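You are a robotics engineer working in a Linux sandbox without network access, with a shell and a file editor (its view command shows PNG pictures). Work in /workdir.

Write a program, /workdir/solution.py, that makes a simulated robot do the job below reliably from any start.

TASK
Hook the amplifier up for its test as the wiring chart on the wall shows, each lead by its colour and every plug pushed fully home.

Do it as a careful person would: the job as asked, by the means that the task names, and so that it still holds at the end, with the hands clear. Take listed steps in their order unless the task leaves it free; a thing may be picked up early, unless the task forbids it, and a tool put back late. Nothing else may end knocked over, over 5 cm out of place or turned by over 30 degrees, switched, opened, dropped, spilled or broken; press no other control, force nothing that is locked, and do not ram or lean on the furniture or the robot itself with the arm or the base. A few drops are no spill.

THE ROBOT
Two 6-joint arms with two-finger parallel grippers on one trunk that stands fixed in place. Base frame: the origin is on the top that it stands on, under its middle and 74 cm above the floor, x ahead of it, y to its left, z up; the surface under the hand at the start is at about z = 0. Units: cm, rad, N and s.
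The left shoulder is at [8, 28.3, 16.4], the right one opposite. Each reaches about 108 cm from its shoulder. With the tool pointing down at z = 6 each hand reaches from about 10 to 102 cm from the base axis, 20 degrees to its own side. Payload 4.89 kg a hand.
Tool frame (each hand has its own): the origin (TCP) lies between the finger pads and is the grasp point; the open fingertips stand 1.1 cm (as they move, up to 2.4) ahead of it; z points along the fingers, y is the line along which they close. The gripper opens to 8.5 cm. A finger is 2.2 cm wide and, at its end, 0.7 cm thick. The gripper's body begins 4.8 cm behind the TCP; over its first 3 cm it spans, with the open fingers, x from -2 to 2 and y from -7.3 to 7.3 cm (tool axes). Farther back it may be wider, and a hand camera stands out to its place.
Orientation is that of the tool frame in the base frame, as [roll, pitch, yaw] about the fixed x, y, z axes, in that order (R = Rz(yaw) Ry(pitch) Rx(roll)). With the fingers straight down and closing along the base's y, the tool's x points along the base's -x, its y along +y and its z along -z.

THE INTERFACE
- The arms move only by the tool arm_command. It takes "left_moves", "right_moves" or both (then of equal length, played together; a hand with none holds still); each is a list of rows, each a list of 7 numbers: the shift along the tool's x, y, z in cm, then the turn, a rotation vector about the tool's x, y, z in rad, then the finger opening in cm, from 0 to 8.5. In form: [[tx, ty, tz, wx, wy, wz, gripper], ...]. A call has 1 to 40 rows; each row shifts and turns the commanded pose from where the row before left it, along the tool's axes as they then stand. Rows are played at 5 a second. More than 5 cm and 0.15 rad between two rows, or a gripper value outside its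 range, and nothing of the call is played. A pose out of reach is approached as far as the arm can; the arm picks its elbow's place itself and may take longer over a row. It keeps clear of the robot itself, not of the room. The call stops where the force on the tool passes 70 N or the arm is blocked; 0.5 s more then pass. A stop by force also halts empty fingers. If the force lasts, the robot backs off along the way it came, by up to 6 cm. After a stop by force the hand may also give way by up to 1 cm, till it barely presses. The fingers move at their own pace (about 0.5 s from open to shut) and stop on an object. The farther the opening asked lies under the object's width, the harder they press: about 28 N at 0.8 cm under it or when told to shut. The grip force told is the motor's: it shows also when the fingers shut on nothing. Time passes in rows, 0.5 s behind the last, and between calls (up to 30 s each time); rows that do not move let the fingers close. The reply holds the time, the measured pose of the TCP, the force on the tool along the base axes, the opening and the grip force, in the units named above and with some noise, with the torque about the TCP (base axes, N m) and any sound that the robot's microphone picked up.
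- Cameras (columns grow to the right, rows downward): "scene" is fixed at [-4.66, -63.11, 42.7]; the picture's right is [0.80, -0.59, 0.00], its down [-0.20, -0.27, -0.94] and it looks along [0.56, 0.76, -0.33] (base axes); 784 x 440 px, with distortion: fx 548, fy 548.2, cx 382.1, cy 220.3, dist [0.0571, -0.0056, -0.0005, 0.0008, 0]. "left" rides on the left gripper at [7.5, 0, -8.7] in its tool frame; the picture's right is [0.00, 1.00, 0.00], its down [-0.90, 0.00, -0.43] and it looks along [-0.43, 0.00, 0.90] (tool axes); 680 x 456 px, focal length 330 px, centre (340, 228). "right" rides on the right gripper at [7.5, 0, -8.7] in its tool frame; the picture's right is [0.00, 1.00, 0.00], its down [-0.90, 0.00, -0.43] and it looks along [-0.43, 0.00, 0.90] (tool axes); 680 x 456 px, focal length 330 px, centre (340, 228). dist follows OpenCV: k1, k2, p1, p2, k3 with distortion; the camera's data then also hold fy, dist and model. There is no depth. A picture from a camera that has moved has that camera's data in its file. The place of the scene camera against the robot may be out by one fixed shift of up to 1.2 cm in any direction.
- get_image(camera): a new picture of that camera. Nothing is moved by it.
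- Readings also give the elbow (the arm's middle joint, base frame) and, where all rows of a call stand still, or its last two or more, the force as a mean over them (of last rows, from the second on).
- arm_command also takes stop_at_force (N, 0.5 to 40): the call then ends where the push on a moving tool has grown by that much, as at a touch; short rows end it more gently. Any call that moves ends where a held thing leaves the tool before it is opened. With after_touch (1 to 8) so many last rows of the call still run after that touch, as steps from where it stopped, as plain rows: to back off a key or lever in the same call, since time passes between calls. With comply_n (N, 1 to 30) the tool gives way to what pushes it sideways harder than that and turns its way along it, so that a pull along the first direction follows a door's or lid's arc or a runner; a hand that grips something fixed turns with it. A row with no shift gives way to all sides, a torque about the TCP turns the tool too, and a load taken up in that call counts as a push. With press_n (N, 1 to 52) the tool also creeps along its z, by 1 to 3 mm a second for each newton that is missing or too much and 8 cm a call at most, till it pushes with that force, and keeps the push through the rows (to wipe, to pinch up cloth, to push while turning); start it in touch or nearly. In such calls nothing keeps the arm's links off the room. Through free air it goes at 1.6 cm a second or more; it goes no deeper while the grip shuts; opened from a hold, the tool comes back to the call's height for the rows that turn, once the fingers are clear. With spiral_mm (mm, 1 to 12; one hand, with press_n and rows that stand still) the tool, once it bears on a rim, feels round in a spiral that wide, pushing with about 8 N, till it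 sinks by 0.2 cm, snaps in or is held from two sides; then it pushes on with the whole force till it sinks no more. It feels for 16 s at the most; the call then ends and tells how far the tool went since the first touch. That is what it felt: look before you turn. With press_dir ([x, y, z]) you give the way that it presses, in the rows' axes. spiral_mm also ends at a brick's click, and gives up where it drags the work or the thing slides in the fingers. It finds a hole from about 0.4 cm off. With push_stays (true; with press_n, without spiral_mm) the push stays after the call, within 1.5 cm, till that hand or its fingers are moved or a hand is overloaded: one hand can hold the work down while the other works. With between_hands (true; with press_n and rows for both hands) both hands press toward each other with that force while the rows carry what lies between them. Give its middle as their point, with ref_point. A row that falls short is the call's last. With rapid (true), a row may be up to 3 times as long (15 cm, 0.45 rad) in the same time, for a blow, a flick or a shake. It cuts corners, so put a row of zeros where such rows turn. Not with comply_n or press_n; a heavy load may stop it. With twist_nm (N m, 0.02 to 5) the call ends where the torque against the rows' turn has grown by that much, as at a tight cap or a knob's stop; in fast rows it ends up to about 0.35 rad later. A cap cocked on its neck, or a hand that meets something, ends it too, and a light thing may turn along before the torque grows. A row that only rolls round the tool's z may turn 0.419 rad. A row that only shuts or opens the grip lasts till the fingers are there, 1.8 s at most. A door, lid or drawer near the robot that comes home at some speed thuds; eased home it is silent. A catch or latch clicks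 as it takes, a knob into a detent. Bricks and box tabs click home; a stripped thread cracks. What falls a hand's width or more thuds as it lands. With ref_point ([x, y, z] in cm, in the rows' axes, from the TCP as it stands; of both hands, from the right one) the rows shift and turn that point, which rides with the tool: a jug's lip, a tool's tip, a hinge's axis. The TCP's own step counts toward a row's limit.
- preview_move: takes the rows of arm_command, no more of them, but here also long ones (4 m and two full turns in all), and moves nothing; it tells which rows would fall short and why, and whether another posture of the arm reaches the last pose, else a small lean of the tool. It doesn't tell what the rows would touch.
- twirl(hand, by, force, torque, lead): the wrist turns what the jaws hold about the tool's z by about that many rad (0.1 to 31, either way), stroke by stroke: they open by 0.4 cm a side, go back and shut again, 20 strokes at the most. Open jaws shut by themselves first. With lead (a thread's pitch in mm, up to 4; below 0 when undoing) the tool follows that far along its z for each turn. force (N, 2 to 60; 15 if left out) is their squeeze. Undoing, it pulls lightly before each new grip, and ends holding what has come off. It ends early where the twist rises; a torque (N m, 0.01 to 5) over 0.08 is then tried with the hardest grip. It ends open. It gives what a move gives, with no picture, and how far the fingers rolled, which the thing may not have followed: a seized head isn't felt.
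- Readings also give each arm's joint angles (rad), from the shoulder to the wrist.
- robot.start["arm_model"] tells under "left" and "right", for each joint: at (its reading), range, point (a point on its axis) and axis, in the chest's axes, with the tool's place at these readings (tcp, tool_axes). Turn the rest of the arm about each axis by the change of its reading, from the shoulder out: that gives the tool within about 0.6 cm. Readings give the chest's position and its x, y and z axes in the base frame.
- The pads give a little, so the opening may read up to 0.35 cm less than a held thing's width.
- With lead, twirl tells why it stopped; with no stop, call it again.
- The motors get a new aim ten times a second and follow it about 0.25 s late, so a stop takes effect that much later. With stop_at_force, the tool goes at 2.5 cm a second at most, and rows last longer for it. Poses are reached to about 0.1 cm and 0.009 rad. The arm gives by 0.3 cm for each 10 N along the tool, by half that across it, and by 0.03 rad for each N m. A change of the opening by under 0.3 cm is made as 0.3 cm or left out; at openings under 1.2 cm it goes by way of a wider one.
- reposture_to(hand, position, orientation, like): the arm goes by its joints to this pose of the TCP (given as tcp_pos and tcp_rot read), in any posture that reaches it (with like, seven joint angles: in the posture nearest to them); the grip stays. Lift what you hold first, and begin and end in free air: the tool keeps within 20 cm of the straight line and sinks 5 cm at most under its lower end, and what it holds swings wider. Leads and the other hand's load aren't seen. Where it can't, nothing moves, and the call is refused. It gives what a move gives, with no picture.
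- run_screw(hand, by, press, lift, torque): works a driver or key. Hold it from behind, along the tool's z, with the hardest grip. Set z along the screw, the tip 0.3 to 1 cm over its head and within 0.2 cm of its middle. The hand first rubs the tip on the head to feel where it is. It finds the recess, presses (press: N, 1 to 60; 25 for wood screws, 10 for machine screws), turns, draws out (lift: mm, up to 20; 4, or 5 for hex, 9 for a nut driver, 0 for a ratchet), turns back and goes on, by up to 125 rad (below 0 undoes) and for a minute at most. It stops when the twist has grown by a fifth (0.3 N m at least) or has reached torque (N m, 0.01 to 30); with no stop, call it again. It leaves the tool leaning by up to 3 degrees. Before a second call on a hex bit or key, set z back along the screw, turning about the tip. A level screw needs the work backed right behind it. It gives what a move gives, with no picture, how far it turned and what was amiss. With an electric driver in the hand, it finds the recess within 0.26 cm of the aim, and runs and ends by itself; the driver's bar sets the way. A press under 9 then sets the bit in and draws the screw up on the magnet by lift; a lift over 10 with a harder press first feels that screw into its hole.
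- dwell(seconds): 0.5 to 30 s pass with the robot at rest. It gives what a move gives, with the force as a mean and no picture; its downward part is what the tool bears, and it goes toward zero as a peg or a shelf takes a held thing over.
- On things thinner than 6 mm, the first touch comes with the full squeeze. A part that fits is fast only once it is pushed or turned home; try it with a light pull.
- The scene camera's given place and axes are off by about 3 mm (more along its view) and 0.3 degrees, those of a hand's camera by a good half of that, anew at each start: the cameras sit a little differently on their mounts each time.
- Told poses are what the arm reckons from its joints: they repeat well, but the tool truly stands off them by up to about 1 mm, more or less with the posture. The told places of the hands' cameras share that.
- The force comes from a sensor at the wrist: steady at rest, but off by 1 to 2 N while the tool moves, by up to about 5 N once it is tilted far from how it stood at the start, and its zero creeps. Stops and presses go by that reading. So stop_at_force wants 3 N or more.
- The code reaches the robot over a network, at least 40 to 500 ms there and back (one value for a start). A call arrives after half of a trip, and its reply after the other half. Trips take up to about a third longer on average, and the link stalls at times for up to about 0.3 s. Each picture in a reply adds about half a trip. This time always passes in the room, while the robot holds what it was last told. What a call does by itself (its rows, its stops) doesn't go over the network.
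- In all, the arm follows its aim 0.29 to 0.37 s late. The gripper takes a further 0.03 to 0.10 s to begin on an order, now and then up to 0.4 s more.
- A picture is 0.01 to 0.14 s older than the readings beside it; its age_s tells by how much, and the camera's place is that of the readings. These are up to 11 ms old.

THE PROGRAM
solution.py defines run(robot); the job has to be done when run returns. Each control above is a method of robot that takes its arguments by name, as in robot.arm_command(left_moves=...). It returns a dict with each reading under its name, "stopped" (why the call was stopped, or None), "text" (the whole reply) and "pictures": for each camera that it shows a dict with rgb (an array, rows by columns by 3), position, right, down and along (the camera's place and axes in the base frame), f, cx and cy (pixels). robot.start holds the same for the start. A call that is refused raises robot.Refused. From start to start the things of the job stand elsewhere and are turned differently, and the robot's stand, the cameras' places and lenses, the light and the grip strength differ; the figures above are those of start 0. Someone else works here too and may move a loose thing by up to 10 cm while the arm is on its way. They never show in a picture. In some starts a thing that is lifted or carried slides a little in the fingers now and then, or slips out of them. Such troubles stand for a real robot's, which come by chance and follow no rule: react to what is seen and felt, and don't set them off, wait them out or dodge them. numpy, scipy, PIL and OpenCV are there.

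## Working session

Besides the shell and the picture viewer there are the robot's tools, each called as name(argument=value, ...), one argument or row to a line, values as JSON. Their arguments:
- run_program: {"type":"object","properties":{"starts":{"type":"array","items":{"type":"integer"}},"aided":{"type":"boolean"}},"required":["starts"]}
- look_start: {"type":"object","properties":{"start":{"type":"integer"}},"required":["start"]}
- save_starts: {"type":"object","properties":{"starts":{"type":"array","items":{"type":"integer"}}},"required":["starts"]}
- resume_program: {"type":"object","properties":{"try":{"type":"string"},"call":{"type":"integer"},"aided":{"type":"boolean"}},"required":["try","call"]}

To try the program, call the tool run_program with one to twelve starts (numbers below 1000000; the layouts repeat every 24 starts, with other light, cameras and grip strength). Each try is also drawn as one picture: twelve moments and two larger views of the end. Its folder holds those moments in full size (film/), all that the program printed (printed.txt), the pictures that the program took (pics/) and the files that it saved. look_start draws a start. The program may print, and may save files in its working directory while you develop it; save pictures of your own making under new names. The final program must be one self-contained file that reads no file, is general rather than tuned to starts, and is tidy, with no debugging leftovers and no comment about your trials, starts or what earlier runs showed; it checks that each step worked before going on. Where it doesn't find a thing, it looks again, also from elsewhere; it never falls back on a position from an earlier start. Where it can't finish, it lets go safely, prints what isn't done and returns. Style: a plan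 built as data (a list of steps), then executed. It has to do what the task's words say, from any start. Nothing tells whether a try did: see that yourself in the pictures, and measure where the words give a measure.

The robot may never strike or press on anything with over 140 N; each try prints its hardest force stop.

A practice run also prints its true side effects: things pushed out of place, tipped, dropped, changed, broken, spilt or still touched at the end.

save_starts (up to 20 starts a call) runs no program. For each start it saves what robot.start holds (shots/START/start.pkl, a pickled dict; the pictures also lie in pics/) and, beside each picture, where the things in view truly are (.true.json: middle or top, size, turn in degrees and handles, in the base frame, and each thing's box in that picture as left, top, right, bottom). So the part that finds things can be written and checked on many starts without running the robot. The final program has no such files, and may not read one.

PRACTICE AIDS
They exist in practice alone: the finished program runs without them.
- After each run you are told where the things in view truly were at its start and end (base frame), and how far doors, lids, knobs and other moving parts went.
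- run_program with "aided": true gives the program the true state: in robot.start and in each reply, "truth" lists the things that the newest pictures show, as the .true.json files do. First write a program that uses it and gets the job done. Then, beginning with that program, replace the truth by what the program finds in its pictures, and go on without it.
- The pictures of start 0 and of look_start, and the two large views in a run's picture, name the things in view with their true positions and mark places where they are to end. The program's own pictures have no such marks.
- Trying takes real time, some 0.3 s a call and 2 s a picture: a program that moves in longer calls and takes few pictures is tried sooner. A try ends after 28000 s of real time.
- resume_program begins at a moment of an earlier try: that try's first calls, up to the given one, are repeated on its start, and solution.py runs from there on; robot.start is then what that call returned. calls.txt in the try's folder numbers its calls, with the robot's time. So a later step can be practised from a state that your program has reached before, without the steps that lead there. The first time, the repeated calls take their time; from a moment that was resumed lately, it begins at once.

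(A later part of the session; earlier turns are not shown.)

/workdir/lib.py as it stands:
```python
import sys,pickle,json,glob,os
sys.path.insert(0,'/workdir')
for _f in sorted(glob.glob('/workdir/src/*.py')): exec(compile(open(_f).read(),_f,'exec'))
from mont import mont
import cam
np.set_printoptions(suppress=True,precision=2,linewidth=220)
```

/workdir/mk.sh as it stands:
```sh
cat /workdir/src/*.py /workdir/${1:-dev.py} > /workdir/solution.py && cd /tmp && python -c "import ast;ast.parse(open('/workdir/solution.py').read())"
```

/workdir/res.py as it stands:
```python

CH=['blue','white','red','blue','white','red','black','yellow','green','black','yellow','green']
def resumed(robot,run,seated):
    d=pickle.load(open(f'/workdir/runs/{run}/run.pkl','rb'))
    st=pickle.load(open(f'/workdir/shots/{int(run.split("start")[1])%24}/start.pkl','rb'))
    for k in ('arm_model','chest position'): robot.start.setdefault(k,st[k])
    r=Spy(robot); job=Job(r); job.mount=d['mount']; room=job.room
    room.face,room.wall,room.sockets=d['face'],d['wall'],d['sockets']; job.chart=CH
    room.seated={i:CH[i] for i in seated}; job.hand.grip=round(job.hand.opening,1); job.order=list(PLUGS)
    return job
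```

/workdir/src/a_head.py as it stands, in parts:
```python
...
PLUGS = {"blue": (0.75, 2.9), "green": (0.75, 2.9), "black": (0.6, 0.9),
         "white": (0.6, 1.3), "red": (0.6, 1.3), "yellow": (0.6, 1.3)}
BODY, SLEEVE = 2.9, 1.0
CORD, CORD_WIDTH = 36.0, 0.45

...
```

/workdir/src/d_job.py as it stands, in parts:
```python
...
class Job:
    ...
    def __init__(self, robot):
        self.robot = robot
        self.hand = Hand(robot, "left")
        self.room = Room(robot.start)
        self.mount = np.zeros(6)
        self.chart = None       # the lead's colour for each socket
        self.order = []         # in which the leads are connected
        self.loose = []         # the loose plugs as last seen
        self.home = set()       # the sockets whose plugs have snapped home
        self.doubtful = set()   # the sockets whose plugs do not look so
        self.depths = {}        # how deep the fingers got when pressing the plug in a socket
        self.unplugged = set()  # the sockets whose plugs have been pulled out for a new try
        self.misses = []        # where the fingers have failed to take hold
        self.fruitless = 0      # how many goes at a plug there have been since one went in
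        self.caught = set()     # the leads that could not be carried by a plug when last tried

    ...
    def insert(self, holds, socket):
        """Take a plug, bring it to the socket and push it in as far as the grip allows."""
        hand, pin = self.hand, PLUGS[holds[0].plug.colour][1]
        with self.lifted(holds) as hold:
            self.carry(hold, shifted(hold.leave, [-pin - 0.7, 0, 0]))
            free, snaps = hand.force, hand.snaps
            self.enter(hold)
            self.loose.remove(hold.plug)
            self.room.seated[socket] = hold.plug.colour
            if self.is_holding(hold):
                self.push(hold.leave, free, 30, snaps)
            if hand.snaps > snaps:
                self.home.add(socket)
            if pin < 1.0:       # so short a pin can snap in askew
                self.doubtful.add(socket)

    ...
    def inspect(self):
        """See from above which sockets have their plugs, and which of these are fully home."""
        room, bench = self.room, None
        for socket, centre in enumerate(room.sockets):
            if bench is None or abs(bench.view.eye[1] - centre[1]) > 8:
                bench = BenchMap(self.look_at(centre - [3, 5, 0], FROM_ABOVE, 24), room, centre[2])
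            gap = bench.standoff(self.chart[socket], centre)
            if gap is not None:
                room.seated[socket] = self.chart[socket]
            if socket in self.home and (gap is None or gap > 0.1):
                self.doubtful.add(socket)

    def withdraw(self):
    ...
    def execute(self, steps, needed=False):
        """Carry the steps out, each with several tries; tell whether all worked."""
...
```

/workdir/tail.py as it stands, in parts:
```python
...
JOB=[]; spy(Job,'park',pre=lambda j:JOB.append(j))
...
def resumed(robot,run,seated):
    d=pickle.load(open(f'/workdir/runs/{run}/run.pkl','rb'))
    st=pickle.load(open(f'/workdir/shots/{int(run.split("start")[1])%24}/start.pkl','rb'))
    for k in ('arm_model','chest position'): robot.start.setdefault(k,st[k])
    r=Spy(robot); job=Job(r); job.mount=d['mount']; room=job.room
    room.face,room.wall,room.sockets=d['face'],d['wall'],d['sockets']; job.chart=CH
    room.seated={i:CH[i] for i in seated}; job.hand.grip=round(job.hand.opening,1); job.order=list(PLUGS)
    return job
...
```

View /workdir/v/t.png

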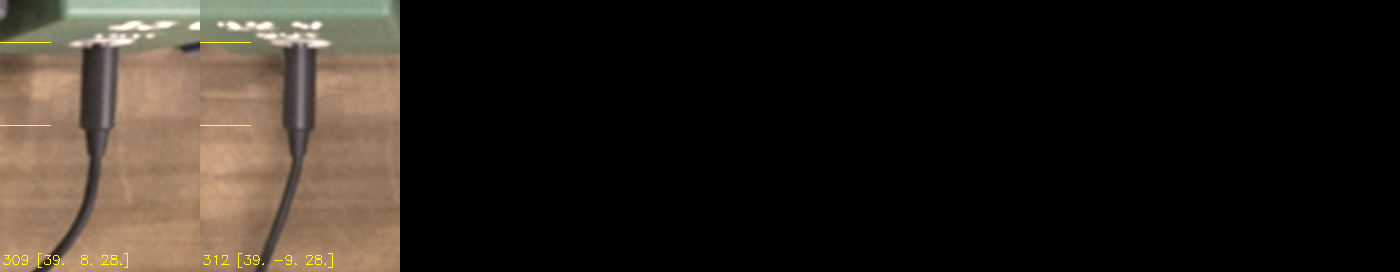

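```bash
cd /workdir; grep -h "heard" runs/0*/log.txt | sed 's/.*heard: //' | cut -c1-40 | sed 's/ left_mean.*//; s/ the left tool.*//' | sort | uniq -c; grep -B1 "heard: .*pop" runs/0*/log.txt | cut -c1-220; tail -2 runs/037_start284/calls.txt; cat > exp.py <<'E'
def run(robot):
    job=resumed(robot,'036_start284',range(12)); JOB.append(job); job.home=set(range(12)); job.doubtful={9,5}
    job.execute([('press',9),('press',5),('withdraw',)]); print(job.home,job.doubtful,job.depths,job.hand.snaps)
E
cat dev.py res.py exp.py > tail.py; sh mk.sh tail.py
```

```text
      3 pop
    991 snap
      1 thud
runs/021_start23/log.txt-  [1093] t=2158 (5) n=5 {'stop_at_force': 6} [44.77 13.9   9.52] F [1.5, 0.7, 1.1] o 2.65 
runs/021_start23/log.txt:  [1095] t=2162 (11) n=8 {'stop_at_force': 12.0} [43.5  20.9  13.73] F [1.3, -4.8, -4.3] o 2.76 stopped in row 3 (left hand): the force on the tool changed by as much as was asked; the c heard: p
--
runs/034_start158/log.txt-  [37] t=1104 (3) n=1  [44.91 34.31  6.09] F [-1.2, 1.3, 1.1] o 1.21  left_mean force: [-0.57, 0.76, 0.82]
runs/034_start158/log.txt:  [38] t=1107 (16) n=14 {'stop_at_force': 30} [42.11 34.29  6.09] F [0.7, -0.5, -0.2] o 1.21  heard: pop
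--
runs/035_start230/log.txt-  [754] t=1683 (2) n=1  [44.91 13.1   6.08] F [-1.2, -1.2, 1.6] o 1.2  left_mean force: [-1.38, -0.5, 1.68]
runs/035_start230/log.txt:  [755] t=1686 (9) n=13 {'stop_at_force': 30} [42.56 13.14  6.01] F [-0.9, 1.3, 1.6] o 1.2  heard: pop
934 2291.7 s preview_move
935 2314.7 s arm_command
```

resume_program(
  try="037_start284",
  call=935,
)

```text
start 284: the program ran to its end; ended at 2419 s after 62 calls; force stops 0; side effects: none; picture: runs/038_start284/film.png
truly, at the start (base frame, cm): blue patch lead middle [23.2, 31.0, 0.5]; blue plug middle [36.3, 34.3, 0.7], turned 94.0 degrees; blue plug middle [33.9, 29.3, 0.7], turned 97.0 degrees; white patch lead middle [25.7, 40.3, 0.3]; white plug middle [36.9, 42.3, 0.6], turned 88.0 degrees; white plug middle [36.7, 37.5, 0.6], turned 88.0 degrees; red patch lead middle [17.8, 8.9, 0.3]; red plug middle [28.9, 11.8, 0.6], turned 93.0 degrees; red plug middle [29.1, 7.1, 0.6], turned 93.0 degrees; black patch lead middle [21.4, 22.7, 0.3]; black plug middle [30.8, 25.5, 0.6], turned 88.0 degrees; black plug middle [33.7, 21.3, 0.6], turned 94.0 degrees; yellow patch lead middle [21.4, -20.6, 0.3]; yellow plug middle [32.0, -16.3, 0.6], turned 100.0 degrees; yellow plug middle [32.8, -21.0, 0.6], turned 100.0 degrees; green patch lead middle [19.7, -1.7, 0.3]
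truly, at the end (base frame, cm): blue patch lead middle [31.1, 37.9, 2.0]; blue plug middle [42.0, 47.7, 4.0], turned 90.0 degrees; blue plug middle [42.0, 27.5, 4.0], turned 90.0 degrees; white patch lead middle [30.7, 31.1, 1.9]; white plug middle [41.2, 39.3, 4.0], turned 90.0 degrees; white plug middle [41.2, 22.7, 4.0], turned 90.0 degrees; red patch lead middle [30.6, 26.2, 2.1]; red plug middle [41.2, 34.3, 4.0], turned 90.0 degrees; red plug middle [41.2, 17.9, 4.0], turned 90.0 degrees; black patch lead middle [31.7, 5.5, 2.1]; black plug middle [41.0, 13.1, 4.0], turned 90.0 degrees; black plug middle [41.0, -3.9, 4.0], turned 90.0 degrees; yellow patch lead middle [31.2, -2.3, 2.0]; yellow plug middle [41.2, 8.3, 4.0], turned 91.0 degrees; yellow plug middle [41.2, -12.9, 4.0], turned 90.0 degrees; green patch lead middle [32.1, -9.3, 2.3]
{0, 1, 2, 3, 4, 5, 6, 7, 8, 9, 10, 11} set() {9: np.float64(-0.04148162104092279), 5: np.float64(0.005751652243780825)} 0
```

```bash
cd /workdir; grep "^prof" runs/038_start284/log.txt | cut -c1-330; for r in 035_start182 035_start206 035_start254; do grep -A30 "^note press 9" runs/$r/log.txt | grep -m1 "^prof" | cut -c1-200; done
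```

```text
prof green -0.68:-0:0,1 -0.42:0:0,1 -0.26:-0:0,1 -0.24:6:-1,2 -0.18:11:-1,0 -0.18:15:-1,0 -0.06:18:-0,2 -0.04:24:-1,4 -0.03:30:1,3 -0.05:36:1,4 -0.03:40:-0,5 -0.02:46:0,6 -0.01:52:-0,4 -0.02:52:-1,3 -0.02:52:-1,1 -0.02:51:-2,1 -0.02:51:-2,1 -0.03:51:2,1 -0.02:50:2,1 -0.02:51:-1,1 -0.02:51:-1,1 -0.04:52:2,3 -0.07:24:-2,-2 tilt -0
prof green -1.03:-0:-0,1 -0.88:0:0,1 -0.63:-0:0,1 -0.42:-0:-0,1 -0.23:0:0,0 -0.12:3:1,2 -0.10:6:-1,1 -0.08:13:-0,1 -0.06:19:-1,3 -0.05:25:1,4 0.02:28:-1,3 0.03:35:-1,5 0.03:40:-1,5 0.04:46:-2,3 0.03:46:2,3 0.03:52:1,1 0.03:52:1,2 0.03:53:-1,2 0.02:52:0,1 0.02:51:0,2 0.03:52:1,1 0.03:52:1,1 0.02:52:1,1 0.01:52:-2,2 -0.04:20:-1,-4
prof black -0.67:0:0,1 -0.48:1:0,1 -0.33:1:0,1 -0.10:-0:0,0 0.08:2:0,1 0.09:7:-1,1 0.10:13:2,3 0.11:16:0,2 0.12:23:0,3 0.13:30:-0,4 0.15:35:2,3 0.15:41:1,2 0.15:48:1,3 0.15:47:0,0 0.14:47:0,0 0.14:47:
prof black -0.67:1:-1,0 -0.45:1:-0,0 -0.35:1:-1,0 -0.03:0:-0,-0 0.05:0:0,-0 0.20:4:-1,0 0.21:9:-0,-0 0.24:15:0,3 0.24:22:-1,2 0.25:28:1,4 0.25:31:-1,2 0.25:36:-0,1 0.26:42:1,2 0.25:48:0,3 0.26:47:0,1 
prof black -0.72:0:0,0 -0.47:0:0,1 -0.32:0:0,0 -0.08:0:-0,0 0.11:1:0,0 0.15:6:0,2 0.16:11:0,3 0.17:15:0,3 0.18:22:-1,3 0.19:29:-0,2 0.19:33:-1,3 0.19:40:1,4 0.19:43:-0,2 0.20:50:1,4 0.20:50:1,2 0.19:5
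```

```bash
cd /workdir; python - <<'E'
p='src/d_job.py'; s=open(p).read()
def rep(a,b):
    global s
    assert s.count(a)==1,(s.count(a),a)
    s=s.replace(a,b)
rep('''        """See from above which sockets have their plugs, and which of these are fully home."""
        room, bench = self.room, None
''','''        """See from above which sockets have their plugs, and which of these may not be fully home."""
        room, bench, gaps = self.room, None, {}
''')
rep('''                room.seated[socket] = self.chart[socket]
            if socket in self.home and (gap is None or gap > 0.1):
                self.doubtful.add(socket)
''','''                room.seated[socket], gaps[socket] = self.chart[socket], gap
        flush = min(np.median([0.0, *gaps.values()]), 0.0)
        self.doubtful |= {socket for socket in self.home
                          if gaps.get(socket, np.inf) > flush + 0.11 or PLUGS[self.chart[socket]][1] < SHORT_PIN}
''')
rep('''            if pin < 1.0:       # so short a pin can snap in askew
''','''            if pin < SHORT_PIN:
''')
rep("# the sockets whose plugs do not look so","# the sockets whose plugs are to be pressed once more")
open(p,'w').write(s)
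p='src/a_head.py'; s=open(p).read()
rep('''BODY, SLEEVE = 2.9, 1.0
''','''SHORT_PIN = 1.0         # a shorter one can snap in askew, and a tug at its cord draws it out a little
BODY, SLEEVE = 2.9, 1.0
''')
open(p,'w').write(s)
E
cat > lint.py <<'E'
import ast,re,collections,builtins
s=open('/workdir/solution.py').read(); t=ast.parse(s); L=s.split('\n')
print('lines',s.count('\n'),'long',[i for i,l in enumerate(L,1) if len(l)>120],'triple blank',[s[:m.start()].count('\n') for m in re.finditer(r'\n\n\n\n',s)])
words=collections.Counter(re.findall(r'[A-Za-z_]\w*',s))
names={n.name for n in ast.walk(t) if isinstance(n,(ast.FunctionDef,ast.ClassDef))}|{n.id for n in ast.walk(t) if isinstance(n,ast.Name)}|{n.attr for n in ast.walk(t) if isinstance(n,ast.Attribute) and isinstance(n.ctx,ast.Store)}|{a.asname or a.name for n in ast.walk(t) if isinstance(n,(ast.Import,ast.ImportFrom)) for a in n.names}
print('once',[n for n in names if words[n]==1 and not hasattr(builtins,n)])
for f in ast.walk(t):
    if isinstance(f,ast.FunctionDef):
        st={n.id for n in ast.walk(f) if isinstance(n,ast.Name) and isinstance(n.ctx,ast.Store)}|{a.arg for a in f.args.args}
        ld={n.id for n in ast.walk(f) if isinstance(n,ast.Name) and isinstance(n.ctx,ast.Load)}
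        if st-ld-{'_','self'}: print(f.name,st-ld)
print(re.findall(r'open\(|pickle|truth|print\(',s))
exec(compile(s,'s','exec'),{'__name__':'builtins'})
E
cat src/*.py > solution.py; python lint.py; mkdir -p old/src_039; cp src/*.py old/src_039/; cp solution.py old/final_039.py; sed -n '/def catch_up/,$p' solution.py
```

```text
lines 1460 long [] triple blank []
once ['run']
['print(', 'print(', 'print(', 'print(']
    def catch_up(self, colour):
        """Have another go at the leads before this one that had to be left, if their plugs are in plain sight."""
        for earlier in filter(self.free_sockets, self.order[:self.order.index(colour)]):
            self.loose = []
            self.search([earlier], SEARCH[:1])
            if len(self.plugs_of(earlier)) == len(self.free_sockets(earlier)):
                self.caught.discard(earlier)
                with suppress(Setback):
                    self.connect(earlier)

    def inspect(self):
        """See from above which sockets have their plugs, and which of these may not be fully home."""
        room, bench, gaps = self.room, None, {}
        for socket, centre in enumerate(room.sockets):
            if bench is None or abs(bench.view.eye[1] - centre[1]) > 8:
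                bench = BenchMap(self.look_at(centre - [3, 5, 0], FROM_ABOVE, 24), room, centre[2])
            gap = bench.standoff(self.chart[socket], centre)
            if gap is not None:
                room.seated[socket], gaps[socket] = self.chart[socket], gap
        flush = min(np.median([0.0, *gaps.values()]), 0.0)
        self.doubtful |= {socket for socket in self.home
                          if gaps.get(socket, np.inf) > flush + 0.11 or PLUGS[self.chart[socket]][1] < SHORT_PIN}

    def withdraw(self):
        self.travel(np.array([self.room.face - 12, self.room.wall - 30, 30, 0, 0, 0]))

    def plan(self):
        """The steps for what is left to do."""
        steps = []
        for colour in filter(self.free_sockets, self.order):
            steps += [("clear_way", colour), ("connect", colour), ("catch_up", colour)]
        return steps + [("inspect",)] + [("press", socket) for socket in range(len(SOCKETS))] + [("withdraw",)]

    def execute(self, steps, needed=False):
        """Carry the steps out, each with several tries; tell whether all worked."""
        worked = True
        for name, *arguments in steps:
            for _ in range(TRIES):
                try:
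                    getattr(self, name)(*arguments)
                    break
                except (Setback, self.robot.Refused) as setback:
                    print(name, *arguments, "-", setback)
            else:
                worked = False
                if needed:
                    break
        return worked


def run(robot):
    job = Job(robot)
    if not job.execute([("park",), ("find_bench",), ("survey",), ("read_chart",), ("choose_order",)], needed=True):
        print("Not done: no lead is connected.")
        return
    for _ in range(ROUNDS):
        job.execute(job.plan())
        undone = [name for socket, (name, _) in enumerate(SOCKETS) if socket not in job.home - job.doubtful]
        if not undone:
            print("All six leads are connected and every plug is home.")
            return
    print("Not done: no plug is fully home in", ", ".join(undone))
```

run_program(
  starts=[288,289,290,291,292,293,294,295,296,297,298,299],
)

```text
start 288: the program ran to its end; ended at 1216 s after 582 calls; force stops 0; side effects: none; picture: runs/039_start288/film.png
truly, at the start (base frame, cm): blue patch lead middle [21.3, 30.9, 0.3]; blue plug middle [33.3, 33.2, 0.8], turned 89.0 degrees; blue plug middle [33.2, 28.4, 0.8], turned 89.0 degrees; white patch lead middle [30.3, 39.3, 0.3]; white plug middle [38.2, 47.3, 0.6], turned 127.0 degrees; white plug middle [41.1, 43.4, 0.6], turned 127.0 degrees; red patch lead middle [28.9, 3.6, 0.3]; red plug middle [38.0, 10.4, 0.6], turned 115.0 degrees; red plug middle [40.0, 6.1, 0.6], turned 115.0 degrees; black patch lead middle [30.7, 21.6, 0.3]; black plug middle [41.6, 24.2, 0.6], turned 91.0 degrees; black plug middle [41.6, 19.4, 0.6], turned 91.0 degrees; yellow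 patch lead middle [25.2, -23.1, 0.3]; yellow plug middle [35.1, -17.3, 0.6], turned 108.0 degrees; yellow plug middle [36.6, -21.8, 0.6], turned 108.0 degrees; green patch lead middle [29.7, -6.9, 0.3]
truly, at the end (base frame, cm): blue patch lead middle [36.2, 36.6, 2.1]; blue plug middle [47.0, 47.7, 4.0], turned 90.0 degrees; blue plug middle [47.0, 27.5, 4.0], turned 90.0 degrees; white patch lead middle [36.3, 33.4, 2.0]; white plug middle [46.2, 39.3, 4.0], turned 90.0 degrees; white plug middle [46.2, 22.7, 4.0], turned 90.0 degrees; red patch lead middle [35.8, 25.0, 2.0]; red plug middle [46.2, 34.3, 4.0], turned 90.0 degrees; red plug middle [46.2, 17.9, 4.0], turned 90.0 degrees; black patch lead middle [37.5, 8.4, 2.7]; black plug middle [46.0, 13.1, 4.0], turned 90.0 degrees; black plug middle [46.0, -3.9, 4.0], turned 89.0 degrees; yellow patch lead middle [36.2, -2.2, 2.1]; yellow plug middle [46.2, 8.3, 4.0], turned 90.0 degrees; yellow plug middle [46.2, -12.9, 4.0], turned 90.0 degrees; green patch lead middle [37.2, -9.2, 2.2]
All six leads are connected and every plug is home.

start 289: the program ran to its end; ended at 1148 s after 532 calls; force stops 0; side effects: none; picture: runs/039_start289/film.png
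truly, at the start (base frame, cm): blue patch lead middle [29.6, 47.9, 0.3]; blue plug middle [41.1, 43.9, 0.8], turned 59.0 degrees; blue plug middle [38.7, 39.7, 0.8], turned 59.0 degrees; white patch lead middle [24.5, 58.5, 0.3]; white plug middle [35.9, 57.6, 0.6], turned 73.0 degrees; white plug middle [34.4, 53.0, 0.6], turned 73.0 degrees; red patch lead middle [31.1, 19.2, 0.3]; red plug middle [42.2, 16.6, 0.6], turned 65.0 degrees; red plug middle [40.1, 12.2, 0.6], turned 65.0 degrees; black patch lead middle [31.3, 29.7, 0.3]; black plug middle [42.0, 33.1, 0.6], turned 95.0 degrees; black plug middle [42.4, 28.3, 0.6], turned 95.0 degrees; yellow patch lead middle [30.9, -9.1, 0.3]; yellow plug middle [40.3, -2.6, 0.6], turned 112.0 degrees; yellow plug middle [42.2, -7.1, 0.6], turned 112.0 degrees; green patch lead middle [24.8, 6.6, 0.3]
truly, at the end (base frame, cm): blue patch lead middle [36.1, 47.5, 2.0]; blue plug middle [47.0, 57.7, 4.0], turned 90.0 degrees; blue plug middle [47.0, 37.5, 4.0], turned 90.0 degrees; white patch lead middle [35.7, 41.3, 1.9]; white plug middle [46.2, 49.3, 4.0], turned 90.0 degrees; white plug middle [46.2, 32.7, 4.0], turned 89.0 degrees; red patch lead middle [35.6, 35.5, 2.2]; red plug middle [46.2, 44.3, 4.0], turned 90.0 degrees; red plug middle [46.2, 27.9, 4.0], turned 90.0 degrees; black patch lead middle [35.8, 15.0, 1.9]; black plug middle [46.0, 23.1, 4.0], turned 90.0 degrees; black plug middle [46.0, 6.1, 4.0], turned 90.0 degrees; yellow patch lead middle [36.7, 6.4, 2.2]; yellow plug middle [46.2, 18.3, 4.0], turned 90.0 degrees; yellow plug middle [46.2, -2.9, 4.0], turned 90.0 degrees; green patch lead middle [37.3, 1.6, 2.6]
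All six leads are connected and every plug is home.

start 290: the program ran to its end; ended at 1215 s after 582 calls; force stops 0; side effects: none; picture: runs/039_start290/film.png
truly, at the start (base frame, cm): blue patch lead middle [29.1, 40.5, 0.3]; blue plug middle [41.2, 39.8, 0.8], turned 75.0 degrees; blue plug middle [40.0, 35.2, 0.8], turned 75.0 degrees; white patch lead middle [31.4, 53.6, 0.3]; white plug middle [42.0, 49.5, 0.6], turned 56.0 degrees; white plug middle [39.4, 45.5, 0.6], turned 56.0 degrees; red patch lead middle [27.2, 16.9, 0.3]; red plug middle [38.0, 13.2, 0.6], turned 58.0 degrees; red plug middle [35.5, 9.1, 0.6], turned 57.0 degrees; black patch lead middle [25.8, 27.3, 0.3]; black plug middle [36.7, 29.5, 0.6], turned 92.0 degrees; black plug middle [36.8, 24.7, 0.6], turned 91.0 degrees; yellow patch lead middle [19.5, -7.3, 0.3]; yellow plug middle [30.9, -7.1, 0.6], turned 79.0 degrees; yellow plug middle [30.0, -11.8, 0.6], turned 79.0 degrees; green patch lead middle [27.8, 0.5, 0.3]
truly, at the end (base frame, cm): blue patch lead middle [36.1, 42.5, 2.1]; blue plug middle [47.0, 52.7, 4.0], turned 90.0 degrees; white patch lead middle [35.7, 36.1, 1.9]; white plug middle [46.2, 44.3, 4.0], turned 90.0 degrees; red patch lead middle [35.8, 30.4, 2.0]; black patch lead middle [36.0, 10.9, 2.0]; black plug middle [46.0, 1.1, 4.0], turned 90.0 degrees; yellow patch lead middle [36.2, 2.8, 2.1]; yellow plug middle [46.2, -7.9, 4.0], turned 90.0 degrees; green patch lead middle [37.2, -4.4, 1.9]; green plug middle [47.0, -17.3, 4.0], turned 90.0 degrees; supply leaflet middle [65.0, -67.5, 22.1], turned -90.0 degrees
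All six leads are connected and every plug is home.

start 291: the program ran to its end; ended at 1166 s after 556 calls; force stops 0; side effects: none; picture: runs/039_start291/film.png
truly, at the start (base frame, cm): blue patch lead middle [23.9, 37.9, 0.4]; blue plug middle [35.1, 33.8, 0.8], turned 57.0 degrees; blue plug middle [32.9, 29.2, 0.8], turned 54.0 degrees; white patch lead middle [25.2, 38.3, 0.4]; white plug middle [35.3, 43.9, 0.6], turned 105.0 degrees; white plug middle [36.5, 39.2, 0.6], turned 106.0 degrees; red patch lead middle [31.2, 15.3, 0.3]; red plug middle [42.2, 12.4, 0.6], turned 63.0 degrees; red plug middle [40.0, 8.1, 0.6], turned 63.0 degrees; black patch lead middle [30.5, 27.7, 0.4]; black plug middle [41.1, 24.2, 0.6], turned 60.0 degrees; black plug middle [38.8, 20.1, 0.6], turned 60.0 degrees; yellow patch lead middle [29.8, -12.9, 0.3]; yellow plug middle [41.1, -11.1, 0.6], turned 87.0 degrees; yellow plug middle [40.9, -15.9, 0.6], turned 87.0 degrees; green patch lead middle [19.6, 1.5, 0.3]
truly, at the end (base frame, cm): blue patch lead middle [36.2, 36.5, 2.1]; blue plug middle [47.0, 47.7, 4.0], turned 90.0 degrees; blue plug middle [47.0, 27.5, 4.0], turned 90.0 degrees; white patch lead middle [36.1, 33.2, 1.9]; white plug middle [46.2, 39.3, 4.0], turned 90.0 degrees; white plug middle [46.2, 22.7, 4.0], turned 89.0 degrees; red patch lead middle [35.7, 25.4, 2.0]; red plug middle [46.2, 34.3, 4.0], turned 90.0 degrees; red plug middle [46.2, 17.9, 4.0], turned 90.0 degrees; black patch lead middle [38.0, 8.7, 2.8]; black plug middle [46.0, 13.1, 4.0], turned 90.0 degrees; black plug middle [46.0, -3.9, 4.0], turned 90.0 degrees; yellow patch lead middle [36.8, -3.7, 2.2]; yellow plug middle [46.2, 8.3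, 4.0], turned 91.0 degrees; yellow plug middle [46.2, -12.9, 4.0], turned 90.0 degrees; green patch lead middle [37.3, -8.4, 2.5]
All six leads are connected and every plug is home.

start 292: the program ran to its end; ended at 1181 s after 554 calls; force stops 0; side effects: none; picture: runs/039_start292/film.png
truly, at the start (base frame, cm): blue patch lead middle [26.7, 38.5, 0.3]; blue plug middle [38.9, 39.0, 0.8], turned 81.0 degrees; blue plug middle [38.1, 34.3, 0.8], turned 81.0 degrees; white patch lead middle [25.9, 55.3, 0.3]; white plug middle [37.4, 52.8, 0.6], turned 55.0 degrees; white plug middle [34.7, 48.9, 0.6], turned 55.0 degrees; red patch lead middle [29.6, 17.0, 0.5]; red plug middle [41.1, 16.4, 0.6], turned 71.0 degrees; red plug middle [39.5, 11.9, 0.6], turned 71.0 degrees; black patch lead middle [22.9, 24.1, 0.3]; black plug middle [34.1, 25.3, 0.6], turned 84.0 degrees; black plug middle [33.5, 20.5, 0.6], turned 84.0 degrees; yellow patch lead middle [19.7, -9.8, 0.3]; yellow plug middle [31.1, -8.8, 0.6], turned 83.0 degrees; yellow plug middle [30.6, -13.5, 0.6], turned 83.0 degrees; green patch lead middle [24.4, 8.4, 0.3]
truly, at the end (base frame, cm): blue patch lead middle [36.1, 42.6, 1.9]; blue plug middle [47.0, 52.7, 4.0], turned 90.0 degrees; blue plug middle [47.0, 32.5, 4.0], turned 90.0 degrees; white patch lead middle [36.0, 34.3, 1.9]; white plug middle [46.2, 44.3, 4.0], turned 91.0 degrees; white plug middle [46.2, 27.7, 4.0], turned 90.0 degrees; red patch lead middle [35.6, 30.7, 2.2]; red plug middle [46.2, 39.3, 4.0], turned 90.0 degrees; red plug middle [46.2, 22.9, 4.0], turned 90.0 degrees; black patch lead middle [35.7, 9.6, 2.0]; black plug middle [46.0, 18.1, 4.0], turned 90.0 degrees; black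 plug middle [46.0, 1.1, 4.0], turned 90.0 degrees; yellow patch lead middle [36.2, 2.8, 2.3]; yellow plug middle [46.2, 13.3, 4.0], turned 90.0 degrees; yellow plug middle [46.2, -7.9, 4.0], turned 90.0 degrees; green patch lead middle [37.3, -4.3, 1.9]
All six leads are connected and every plug is home.

start 293: the program ran to its end; ended at 1331 s after 685 calls; force stops 0; side effects: none; picture: runs/039_start293/film.png
truly, at the start (base frame, cm): blue patch lead middle [24.6, 37.1, 0.3]; blue plug middle [36.3, 39.9, 0.8], turned 96.0 degrees; blue plug middle [36.7, 35.2, 0.8], turned 92.0 degrees; white patch lead middle [24.4, 44.1, 0.4]; white plug middle [36.0, 49.3, 0.6], turned 107.0 degrees; white plug middle [34.7, 43.7, 0.6], turned 103.0 degrees; red patch lead middle [21.8, 3.9, 0.3]; red plug middle [32.8, 6.9, 0.6], turned 93.0 degrees; red plug middle [33.1, 2.1, 0.6], turned 93.0 degrees; black patch lead middle [23.4, 18.8, 0.3]; black plug middle [34.5, 20.2, 0.6], turned 85.0 degrees; black plug middle [34.1, 15.4, 0.6], turned 84.0 degrees; yellow patch lead middle [15.4, -8.7, 0.4]; yellow plug middle [26.4, -11.1, 0.6], turned 67.0 degrees; yellow plug middle [24.7, -15.8, 0.6], turned 64.0 degrees; green patch lead middle [23.2, -5.3, 0.3]
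truly, at the end (base frame, cm): black patch lead middle [30.8, 5.0, 1.8]; black plug middle [41.0, 13.1, 4.0], turned 90.0 degrees; black plug middle [41.0, -3.9, 4.0], turned 90.0 degrees; yellow patch lead middle [31.2, -2.2, 2.1]; yellow plug middle [41.2, 8.3, 4.0], turned 90.0 degrees; yellow plug middle [41.2, -12.9, 4.0], turned 90.0 degrees; green patch lead middle [32.3, -9.2, 1.8]; green plug middle [42.0, 3.5, 4.0], turned 90.0 degrees; green plug middle [42.0, -22.3, 4.0], turned 90.0 degrees; supply leaflet middle [60.0, -72.5, 22.1], turned -90.0 degrees
connect blue - the lead could not be carried there
connect blue - the lead could not be carried there
All six leads are connected and every plug is home.

start 294: the program ran to its end; ended at 1250 s after 631 calls; force stops 0; side effects: none; picture: runs/039_start294/film.png
truly, at the start (base frame, cm): blue patch lead middle [28.0, 38.0, 0.3]; blue plug middle [39.4, 42.3, 0.8], turned 99.0 degrees; blue plug middle [40.1, 37.5, 0.8], turned 99.0 degrees; white patch lead middle [28.2, 52.0, 0.3]; white plug middle [39.6, 52.5, 0.6], turned 80.0 degrees; white plug middle [38.8, 47.7, 0.6], turned 80.0 degrees; red patch lead middle [23.6, 8.2, 0.3]; red plug middle [33.8, 13.3, 0.6], turned 104.0 degrees; red plug middle [35.0, 8.7, 0.6], turned 104.0 degrees; black patch lead middle [31.0, 19.2, 0.3]; black plug middle [39.6, 26.4, 0.6], turned 118.0 degrees; black plug middle [41.8, 22.1, 0.6], turned 118.0 degrees; yellow patch lead middle [24.6, -9.3, 0.3]; yellow plug middle [36.0, -8.9, 0.6], turned 80.0 degrees; yellow plug middle [35.1, -13.7, 0.6], turned 80.0 degrees; green patch lead middle [23.1, -0.4, 0.3]
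truly, at the end (base frame, cm): blue patch lead middle [36.0, 42.5, 2.2]; blue plug middle [47.0, 52.7, 4.0], turned 90.0 degrees; blue plug middle [47.0, 32.5, 4.0], turned 90.0 degrees; white patch lead middle [35.7, 36.2, 1.9]; white plug middle [46.2, 44.3, 4.0], turned 90.0 degrees; white plug middle [46.2, 27.7, 4.0], turned 90.0 degrees; red patch lead middle [35.8, 30.2, 2.1]; red plug middle [46.2, 39.3, 4.0], turned 90.0 degrees; red plug middle [46.2, 22.9, 4.0], turned 90.0 degrees; black patch lead middle [37.8, 13.6, 2.8]; black plug middle [46.0, 18.1, 4.0], turned 90.0 degrees; black plug middle [46.0, 1.1, 4.0], turned 90.0 degrees; yellow patch lead middle [36.8, 1.3, 2.2]; yellow plug middle [46.2, 13.3, 4.0], turned 90.0 degrees; yellow plug middle [46.2, -7.9, 4.0], turned 90.0 degrees; green patch lead middle [37.3, -3.5, 2.3]
All six leads are connected and every plug is home.

start 295: the program ran to its end; ended at 1460 s after 683 calls; force stops 0; side effects: none; picture: runs/039_start295/film.png
truly, at the start (base frame, cm): blue patch lead middle [28.8, 55.3, 0.8]; blue plug middle [40.6, 52.0, 0.8], turned 62.0 degrees; blue plug middle [38.3, 47.8, 0.8], turned 62.0 degrees; white patch lead middle [19.3, 56.8, 0.3]; white plug middle [30.3, 59.6, 0.6], turned 92.0 degrees; white plug middle [30.5, 54.8, 0.6], turned 92.0 degrees; red patch lead middle [28.9, 23.2, 0.3]; red plug middle [39.2, 28.2, 0.6], turned 104.0 degrees; red plug middle [40.3, 23.5, 0.6], turned 104.0 degrees; black patch lead middle [29.3, 39.6, 0.3]; black plug middle [40.5, 39.7, 0.6], turned 78.0 degrees; black plug middle [39.5, 35.0, 0.6], turned 78.0 degrees; yellow patch lead middle [18.3, 4.4, 0.4]; yellow plug middle [29.6, 4.2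, 0.6], turned 78.0 degrees; yellow plug middle [28.7, -0.4, 0.6], turned 76.0 degrees; green patch lead middle [26.8, 8.8, 0.3]
truly, at the end (base frame, cm): blue patch lead middle [36.1, 52.5, 2.1]; blue plug middle [47.0, 62.7, 4.0], turned 90.0 degrees; blue plug middle [47.0, 42.5, 4.0], turned 90.0 degrees; white patch lead middle [35.7, 45.3, 2.1]; white plug middle [46.2, 54.3, 4.0], turned 90.0 degrees; white plug middle [46.2, 37.7, 4.0], turned 89.0 degrees; red patch lead middle [35.9, 40.0, 1.9]; red plug middle [46.2, 49.3, 4.0], turned 91.0 degrees; red plug middle [46.2, 32.9, 4.0], turned 90.0 degrees; black patch lead middle [37.7, 23.3, 2.6]; black plug middle [46.0, 28.1, 4.0], turned 90.0 degrees; black plug middle [46.0, 11.1, 4.0], turned 90.0 degrees; yellow patch lead middle [36.2, 12.8, 2.1]; yellow plug middle [46.2, 23.3, 4.0], turned 90.0 degrees; yellow plug middle [46.2, 2.1, 4.0], turned 90.0 degrees; green patch lead middle [37.3, 5.8, 1.9]
connect white - the fingers did not take a clean hold
connect white - the plug is out of reach
connect white - the plug is out of reach
connect white - the fingers did not take a clean hold
connect white - the plug is out of reach
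All six leads are connected and every plug is home.

start 296: the program ran to its end; ended at 1123 s after 614 calls; force stops 0; side effects: none; picture: runs/039_start296/film.png
truly, at the start (base frame, cm): blue patch lead middle [29.2, 31.2, 0.5]; blue plug middle [41.1, 34.3, 0.8], turned 99.0 degrees; blue plug middle [41.1, 29.4, 0.7], turned 90.0 degrees; white patch lead middle [26.9, 33.8, 0.4]; white plug middle [35.9, 42.2, 0.6], turned 125.0 degrees; white plug middle [37.3, 36.4, 0.6], turned 119.0 degrees; red patch lead middle [24.5, 12.3, 0.3]; red plug middle [35.9, 11.4, 0.6], turned 73.0 degrees; red plug middle [34.5, 6.8, 0.6], turned 73.0 degrees; black patch lead middle [30.3, 24.3, 0.3]; black plug middle [41.3, 22.4, 0.6], turned 70.0 degrees; black plug middle [39.5, 18.1, 0.6], turned 68.0 degrees; yellow patch lead middle [21.7, -15.1, 0.3]; yellow plug middle [32.3, -10.9, 0.6], turned 100.0 degrees; yellow plug middle [33.1, -15.6, 0.6], turned 100.0 degrees; green patch lead middle [26.9, -4.5, 0.3]
truly, at the end (base frame, cm): blue patch lead middle [36.2, 36.7, 2.0]; white patch lead middle [36.2, 33.1, 1.9]; red patch lead middle [35.6, 26.2, 2.0]; red plug middle [46.2, 17.9, 4.0], turned 90.0 degrees; black patch lead middle [35.9, 5.6, 2.0]; black plug middle [46.0, 13.1, 4.0], turned 90.0 degrees; black plug middle [46.0, -3.9, 4.0], turned 90.0 degrees; yellow patch lead middle [36.3, -2.3, 1.9]; yellow plug middle [46.2, 8.3, 4.0], turned 91.0 degrees; yellow plug middle [46.2, -12.9, 4.0], turned 90.0 degrees; green patch lead middle [37.2, -9.2, 2.2]; green plug middle [47.0, 3.5, 4.0], turned 90.0 degrees; green plug middle [47.0, -22.3, 4.0], turned 90.0 degrees; supply leaflet middle [65.0, -72.5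, 22.1], turned -90.0 degrees
All six leads are connected and every plug is home.

start 297: the program ran to its end; ended at 1434 s after 641 calls; force stops 0; side effects: none; picture: runs/039_start297/film.png
truly, at the start (base frame, cm): blue patch lead middle [25.2, 37.1, 0.3]; blue plug middle [37.3, 38.8, 0.8], turned 87.0 degrees; blue plug middle [37.0, 34.1, 0.8], turned 87.0 degrees; white patch lead middle [21.0, 60.0, 0.3]; white plug middle [32.5, 58.8, 0.6], turned 68.0 degrees; white plug middle [30.7, 54.3, 0.6], turned 68.0 degrees; red patch lead middle [24.8, 14.3, 0.3]; red plug middle [35.6, 17.3, 0.6], turned 99.0 degrees; red plug middle [36.3, 12.6, 0.6], turned 99.0 degrees; black patch lead middle [23.8, 24.5, 0.3]; black plug middle [33.8, 29.5, 0.6], turned 104.0 degrees; black plug middle [35.0, 24.9, 0.6], turned 104.0 degrees; yellow patch lead middle [26.3, -8.6, 0.3]; yellow plug middle [37.6, -6.6, 0.6], turned 88.0 degrees; yellow plug middle [37.4, -11.4, 0.6], turned 88.0 degrees; green patch lead middle [14.5, 7.8, 0.3]
truly, at the end (base frame, cm): blue patch lead middle [31.1, 47.5, 2.0]; blue plug middle [42.0, 57.7, 4.0], turned 90.0 degrees; blue plug middle [42.0, 37.5, 4.0], turned 90.0 degrees; white patch lead middle [30.7, 40.7, 1.9]; white plug middle [41.2, 49.3, 4.0], turned 90.0 degrees; white plug middle [41.2, 32.7, 4.0], turned 90.0 degrees; red patch lead middle [30.9, 36.2, 2.1]; red plug middle [41.2, 44.3, 4.0], turned 90.0 degrees; red plug middle [41.2, 27.9, 4.0], turned 90.0 degrees; black patch lead middle [30.7, 14.9, 1.9]; black plug middle [41.0, 23.1, 4.0], turned 90.0 degrees; black plug middle [41.0, 6.1, 4.0], turned 90.0 degrees; yellow patch lead middle [31.2, 7.6, 2.1];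 yellow plug middle [41.2, 18.3, 4.0], turned 90.0 degrees; yellow plug middle [41.2, -2.9, 4.0], turned 90.0 degrees; green patch lead middle [32.2, 0.8, 2.1]
connect red - the lead slipped out of the fingers
All six leads are connected and every plug is home.

start 298: the program ran to its end; ended at 1309 s after 589 calls; force stops 0; side effects: none; picture: runs/039_start298/film.png
truly, at the start (base frame, cm): blue patch lead middle [24.9, 38.7, 0.3]; blue plug middle [36.8, 41.0, 0.8], turned 89.0 degrees; blue plug middle [36.8, 36.2, 0.8], turned 89.0 degrees; white patch lead middle [21.1, 52.9, 0.3]; white plug middle [32.1, 49.7, 0.6], turned 61.0 degrees; white plug middle [29.7, 45.5, 0.6], turned 61.0 degrees; red patch lead middle [31.1, 16.2, 0.3]; red plug middle [42.3, 18.5, 0.6], turned 90.0 degrees; red plug middle [42.3, 13.7, 0.6], turned 90.0 degrees; black patch lead middle [27.5, 25.0, 0.3]; black plug middle [37.6, 29.8, 0.6], turned 103.0 degrees; black plug middle [38.7, 25.2, 0.6], turned 103.0 degrees; yellow patch lead middle [31.2, -18.1, 0.3]; yellow plug middle [40.7, -11.7, 0.6], turned 111.0 degrees; yellow plug middle [42.5, -16.2, 0.6], turned 111.0 degrees; green patch lead middle [24.5, 4.0, 0.3]
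truly, at the end (base frame, cm): blue patch lead middle [36.0, 42.5, 2.1]; blue plug middle [47.0, 52.7, 4.0], turned 90.0 degrees; blue plug middle [47.0, 32.5, 4.0], turned 90.0 degrees; white patch lead middle [35.6, 36.1, 1.9]; white plug middle [46.2, 44.3, 4.0], turned 90.0 degrees; white plug middle [46.2, 27.7, 4.0], turned 90.0 degrees; red patch lead middle [35.7, 30.5, 2.0]; red plug middle [46.2, 39.3, 4.0], turned 90.0 degrees; red plug middle [46.2, 22.9, 4.0], turned 90.0 degrees; black patch lead middle [38.2, 13.6, 2.6]; black plug middle [46.0, 18.1, 4.0], turned 90.0 degrees; black plug middle [46.0, 1.1, 4.0], turned 90.0 degrees; yellow patch lead middle [36.3, 2.6, 2.0]; yellow plug middle [46.2, 13.3, 4.0], turned 90.0 degrees; yellow plug middle [46.2, -7.9, 4.0], turned 90.0 degrees; green patch lead middle [37.3, -4.2, 1.9]
All six leads are connected and every plug is home.

start 299: the program ran to its end; ended at 1154 s after 596 calls; force stops 0; side effects: none; picture: runs/039_start299/film.png
truly, at the start (base frame, cm): blue patch lead middle [23.9, 37.9, 0.3]; blue plug middle [37.7, 39.7, 0.8], turned 94.0 degrees; blue plug middle [33.7, 34.0, 0.8], turned 87.0 degrees; white patch lead middle [24.3, 48.7, 0.3]; white plug middle [35.6, 49.7, 0.6], turned 83.0 degrees; white plug middle [35.1, 44.9, 0.6], turned 83.0 degrees; red patch lead middle [30.4, 9.5, 0.3]; red plug middle [39.4, 16.3, 0.6], turned 117.0 degrees; red plug middle [41.6, 12.1, 0.6], turned 114.0 degrees; black patch lead middle [28.5, 27.8, 0.3]; black plug middle [39.2, 30.8, 0.6], turned 99.0 degrees; black plug middle [39.6, 26.2, 0.6], turned 91.0 degrees; yellow patch lead middle [30.1, -4.1, 0.5]; yellow plug middle [41.2, -6.7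, 0.6], turned 69.0 degrees; yellow plug middle [39.5, -10.3, 0.6], turned 65.0 degrees; green patch lead middle [29.2, -0.1, 0.3]
truly, at the end (base frame, cm): blue patch lead middle [36.0, 42.4, 2.1]; blue plug middle [47.0, 52.7, 4.0], turned 90.0 degrees; blue plug middle [47.0, 32.5, 4.0], turned 90.0 degrees; white patch lead middle [35.7, 36.1, 1.9]; white plug middle [46.2, 44.3, 4.0], turned 90.0 degrees; white plug middle [46.2, 27.7, 4.0], turned 90.0 degrees; red patch lead middle [35.7, 30.3, 2.2]; red plug middle [46.2, 39.3, 4.0], turned 90.0 degrees; red plug middle [46.2, 22.9, 4.0], turned 90.0 degrees; black patch lead middle [36.2, 11.6, 2.0]; black plug middle [46.0, 18.1, 4.0], turned 90.0 degrees; black plug middle [46.0, 1.1, 4.0], turned 90.0 degrees; yellow patch lead middle [36.8, 1.1, 2.2]; yellow plug middle [46.2, 13.3, 4.0], turned 91.0 degrees; yellow plug middle [46.2, -7.9, 4.0], turned 90.0 degrees; green patch lead middle [37.3, -3.4, 2.5]
All six leads are connected and every plug is home.
```

```bash
cd /workdir; cmp solution.py old/final_039.py && echo same; sed -i 's/\[-8:\]:/[-12:]:/; s/ok=\[v for v in views\[::-1\] if .*/ok=[v for v in views[::-1] if abs(v.eye[1]-s[1])<12 and v.sees(s[None]).all()] or views[::-1]/; s/v=min(ok\[:2\].*/v=ok[0]/' ends.py; python ends.py 039
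```

```text
same
```

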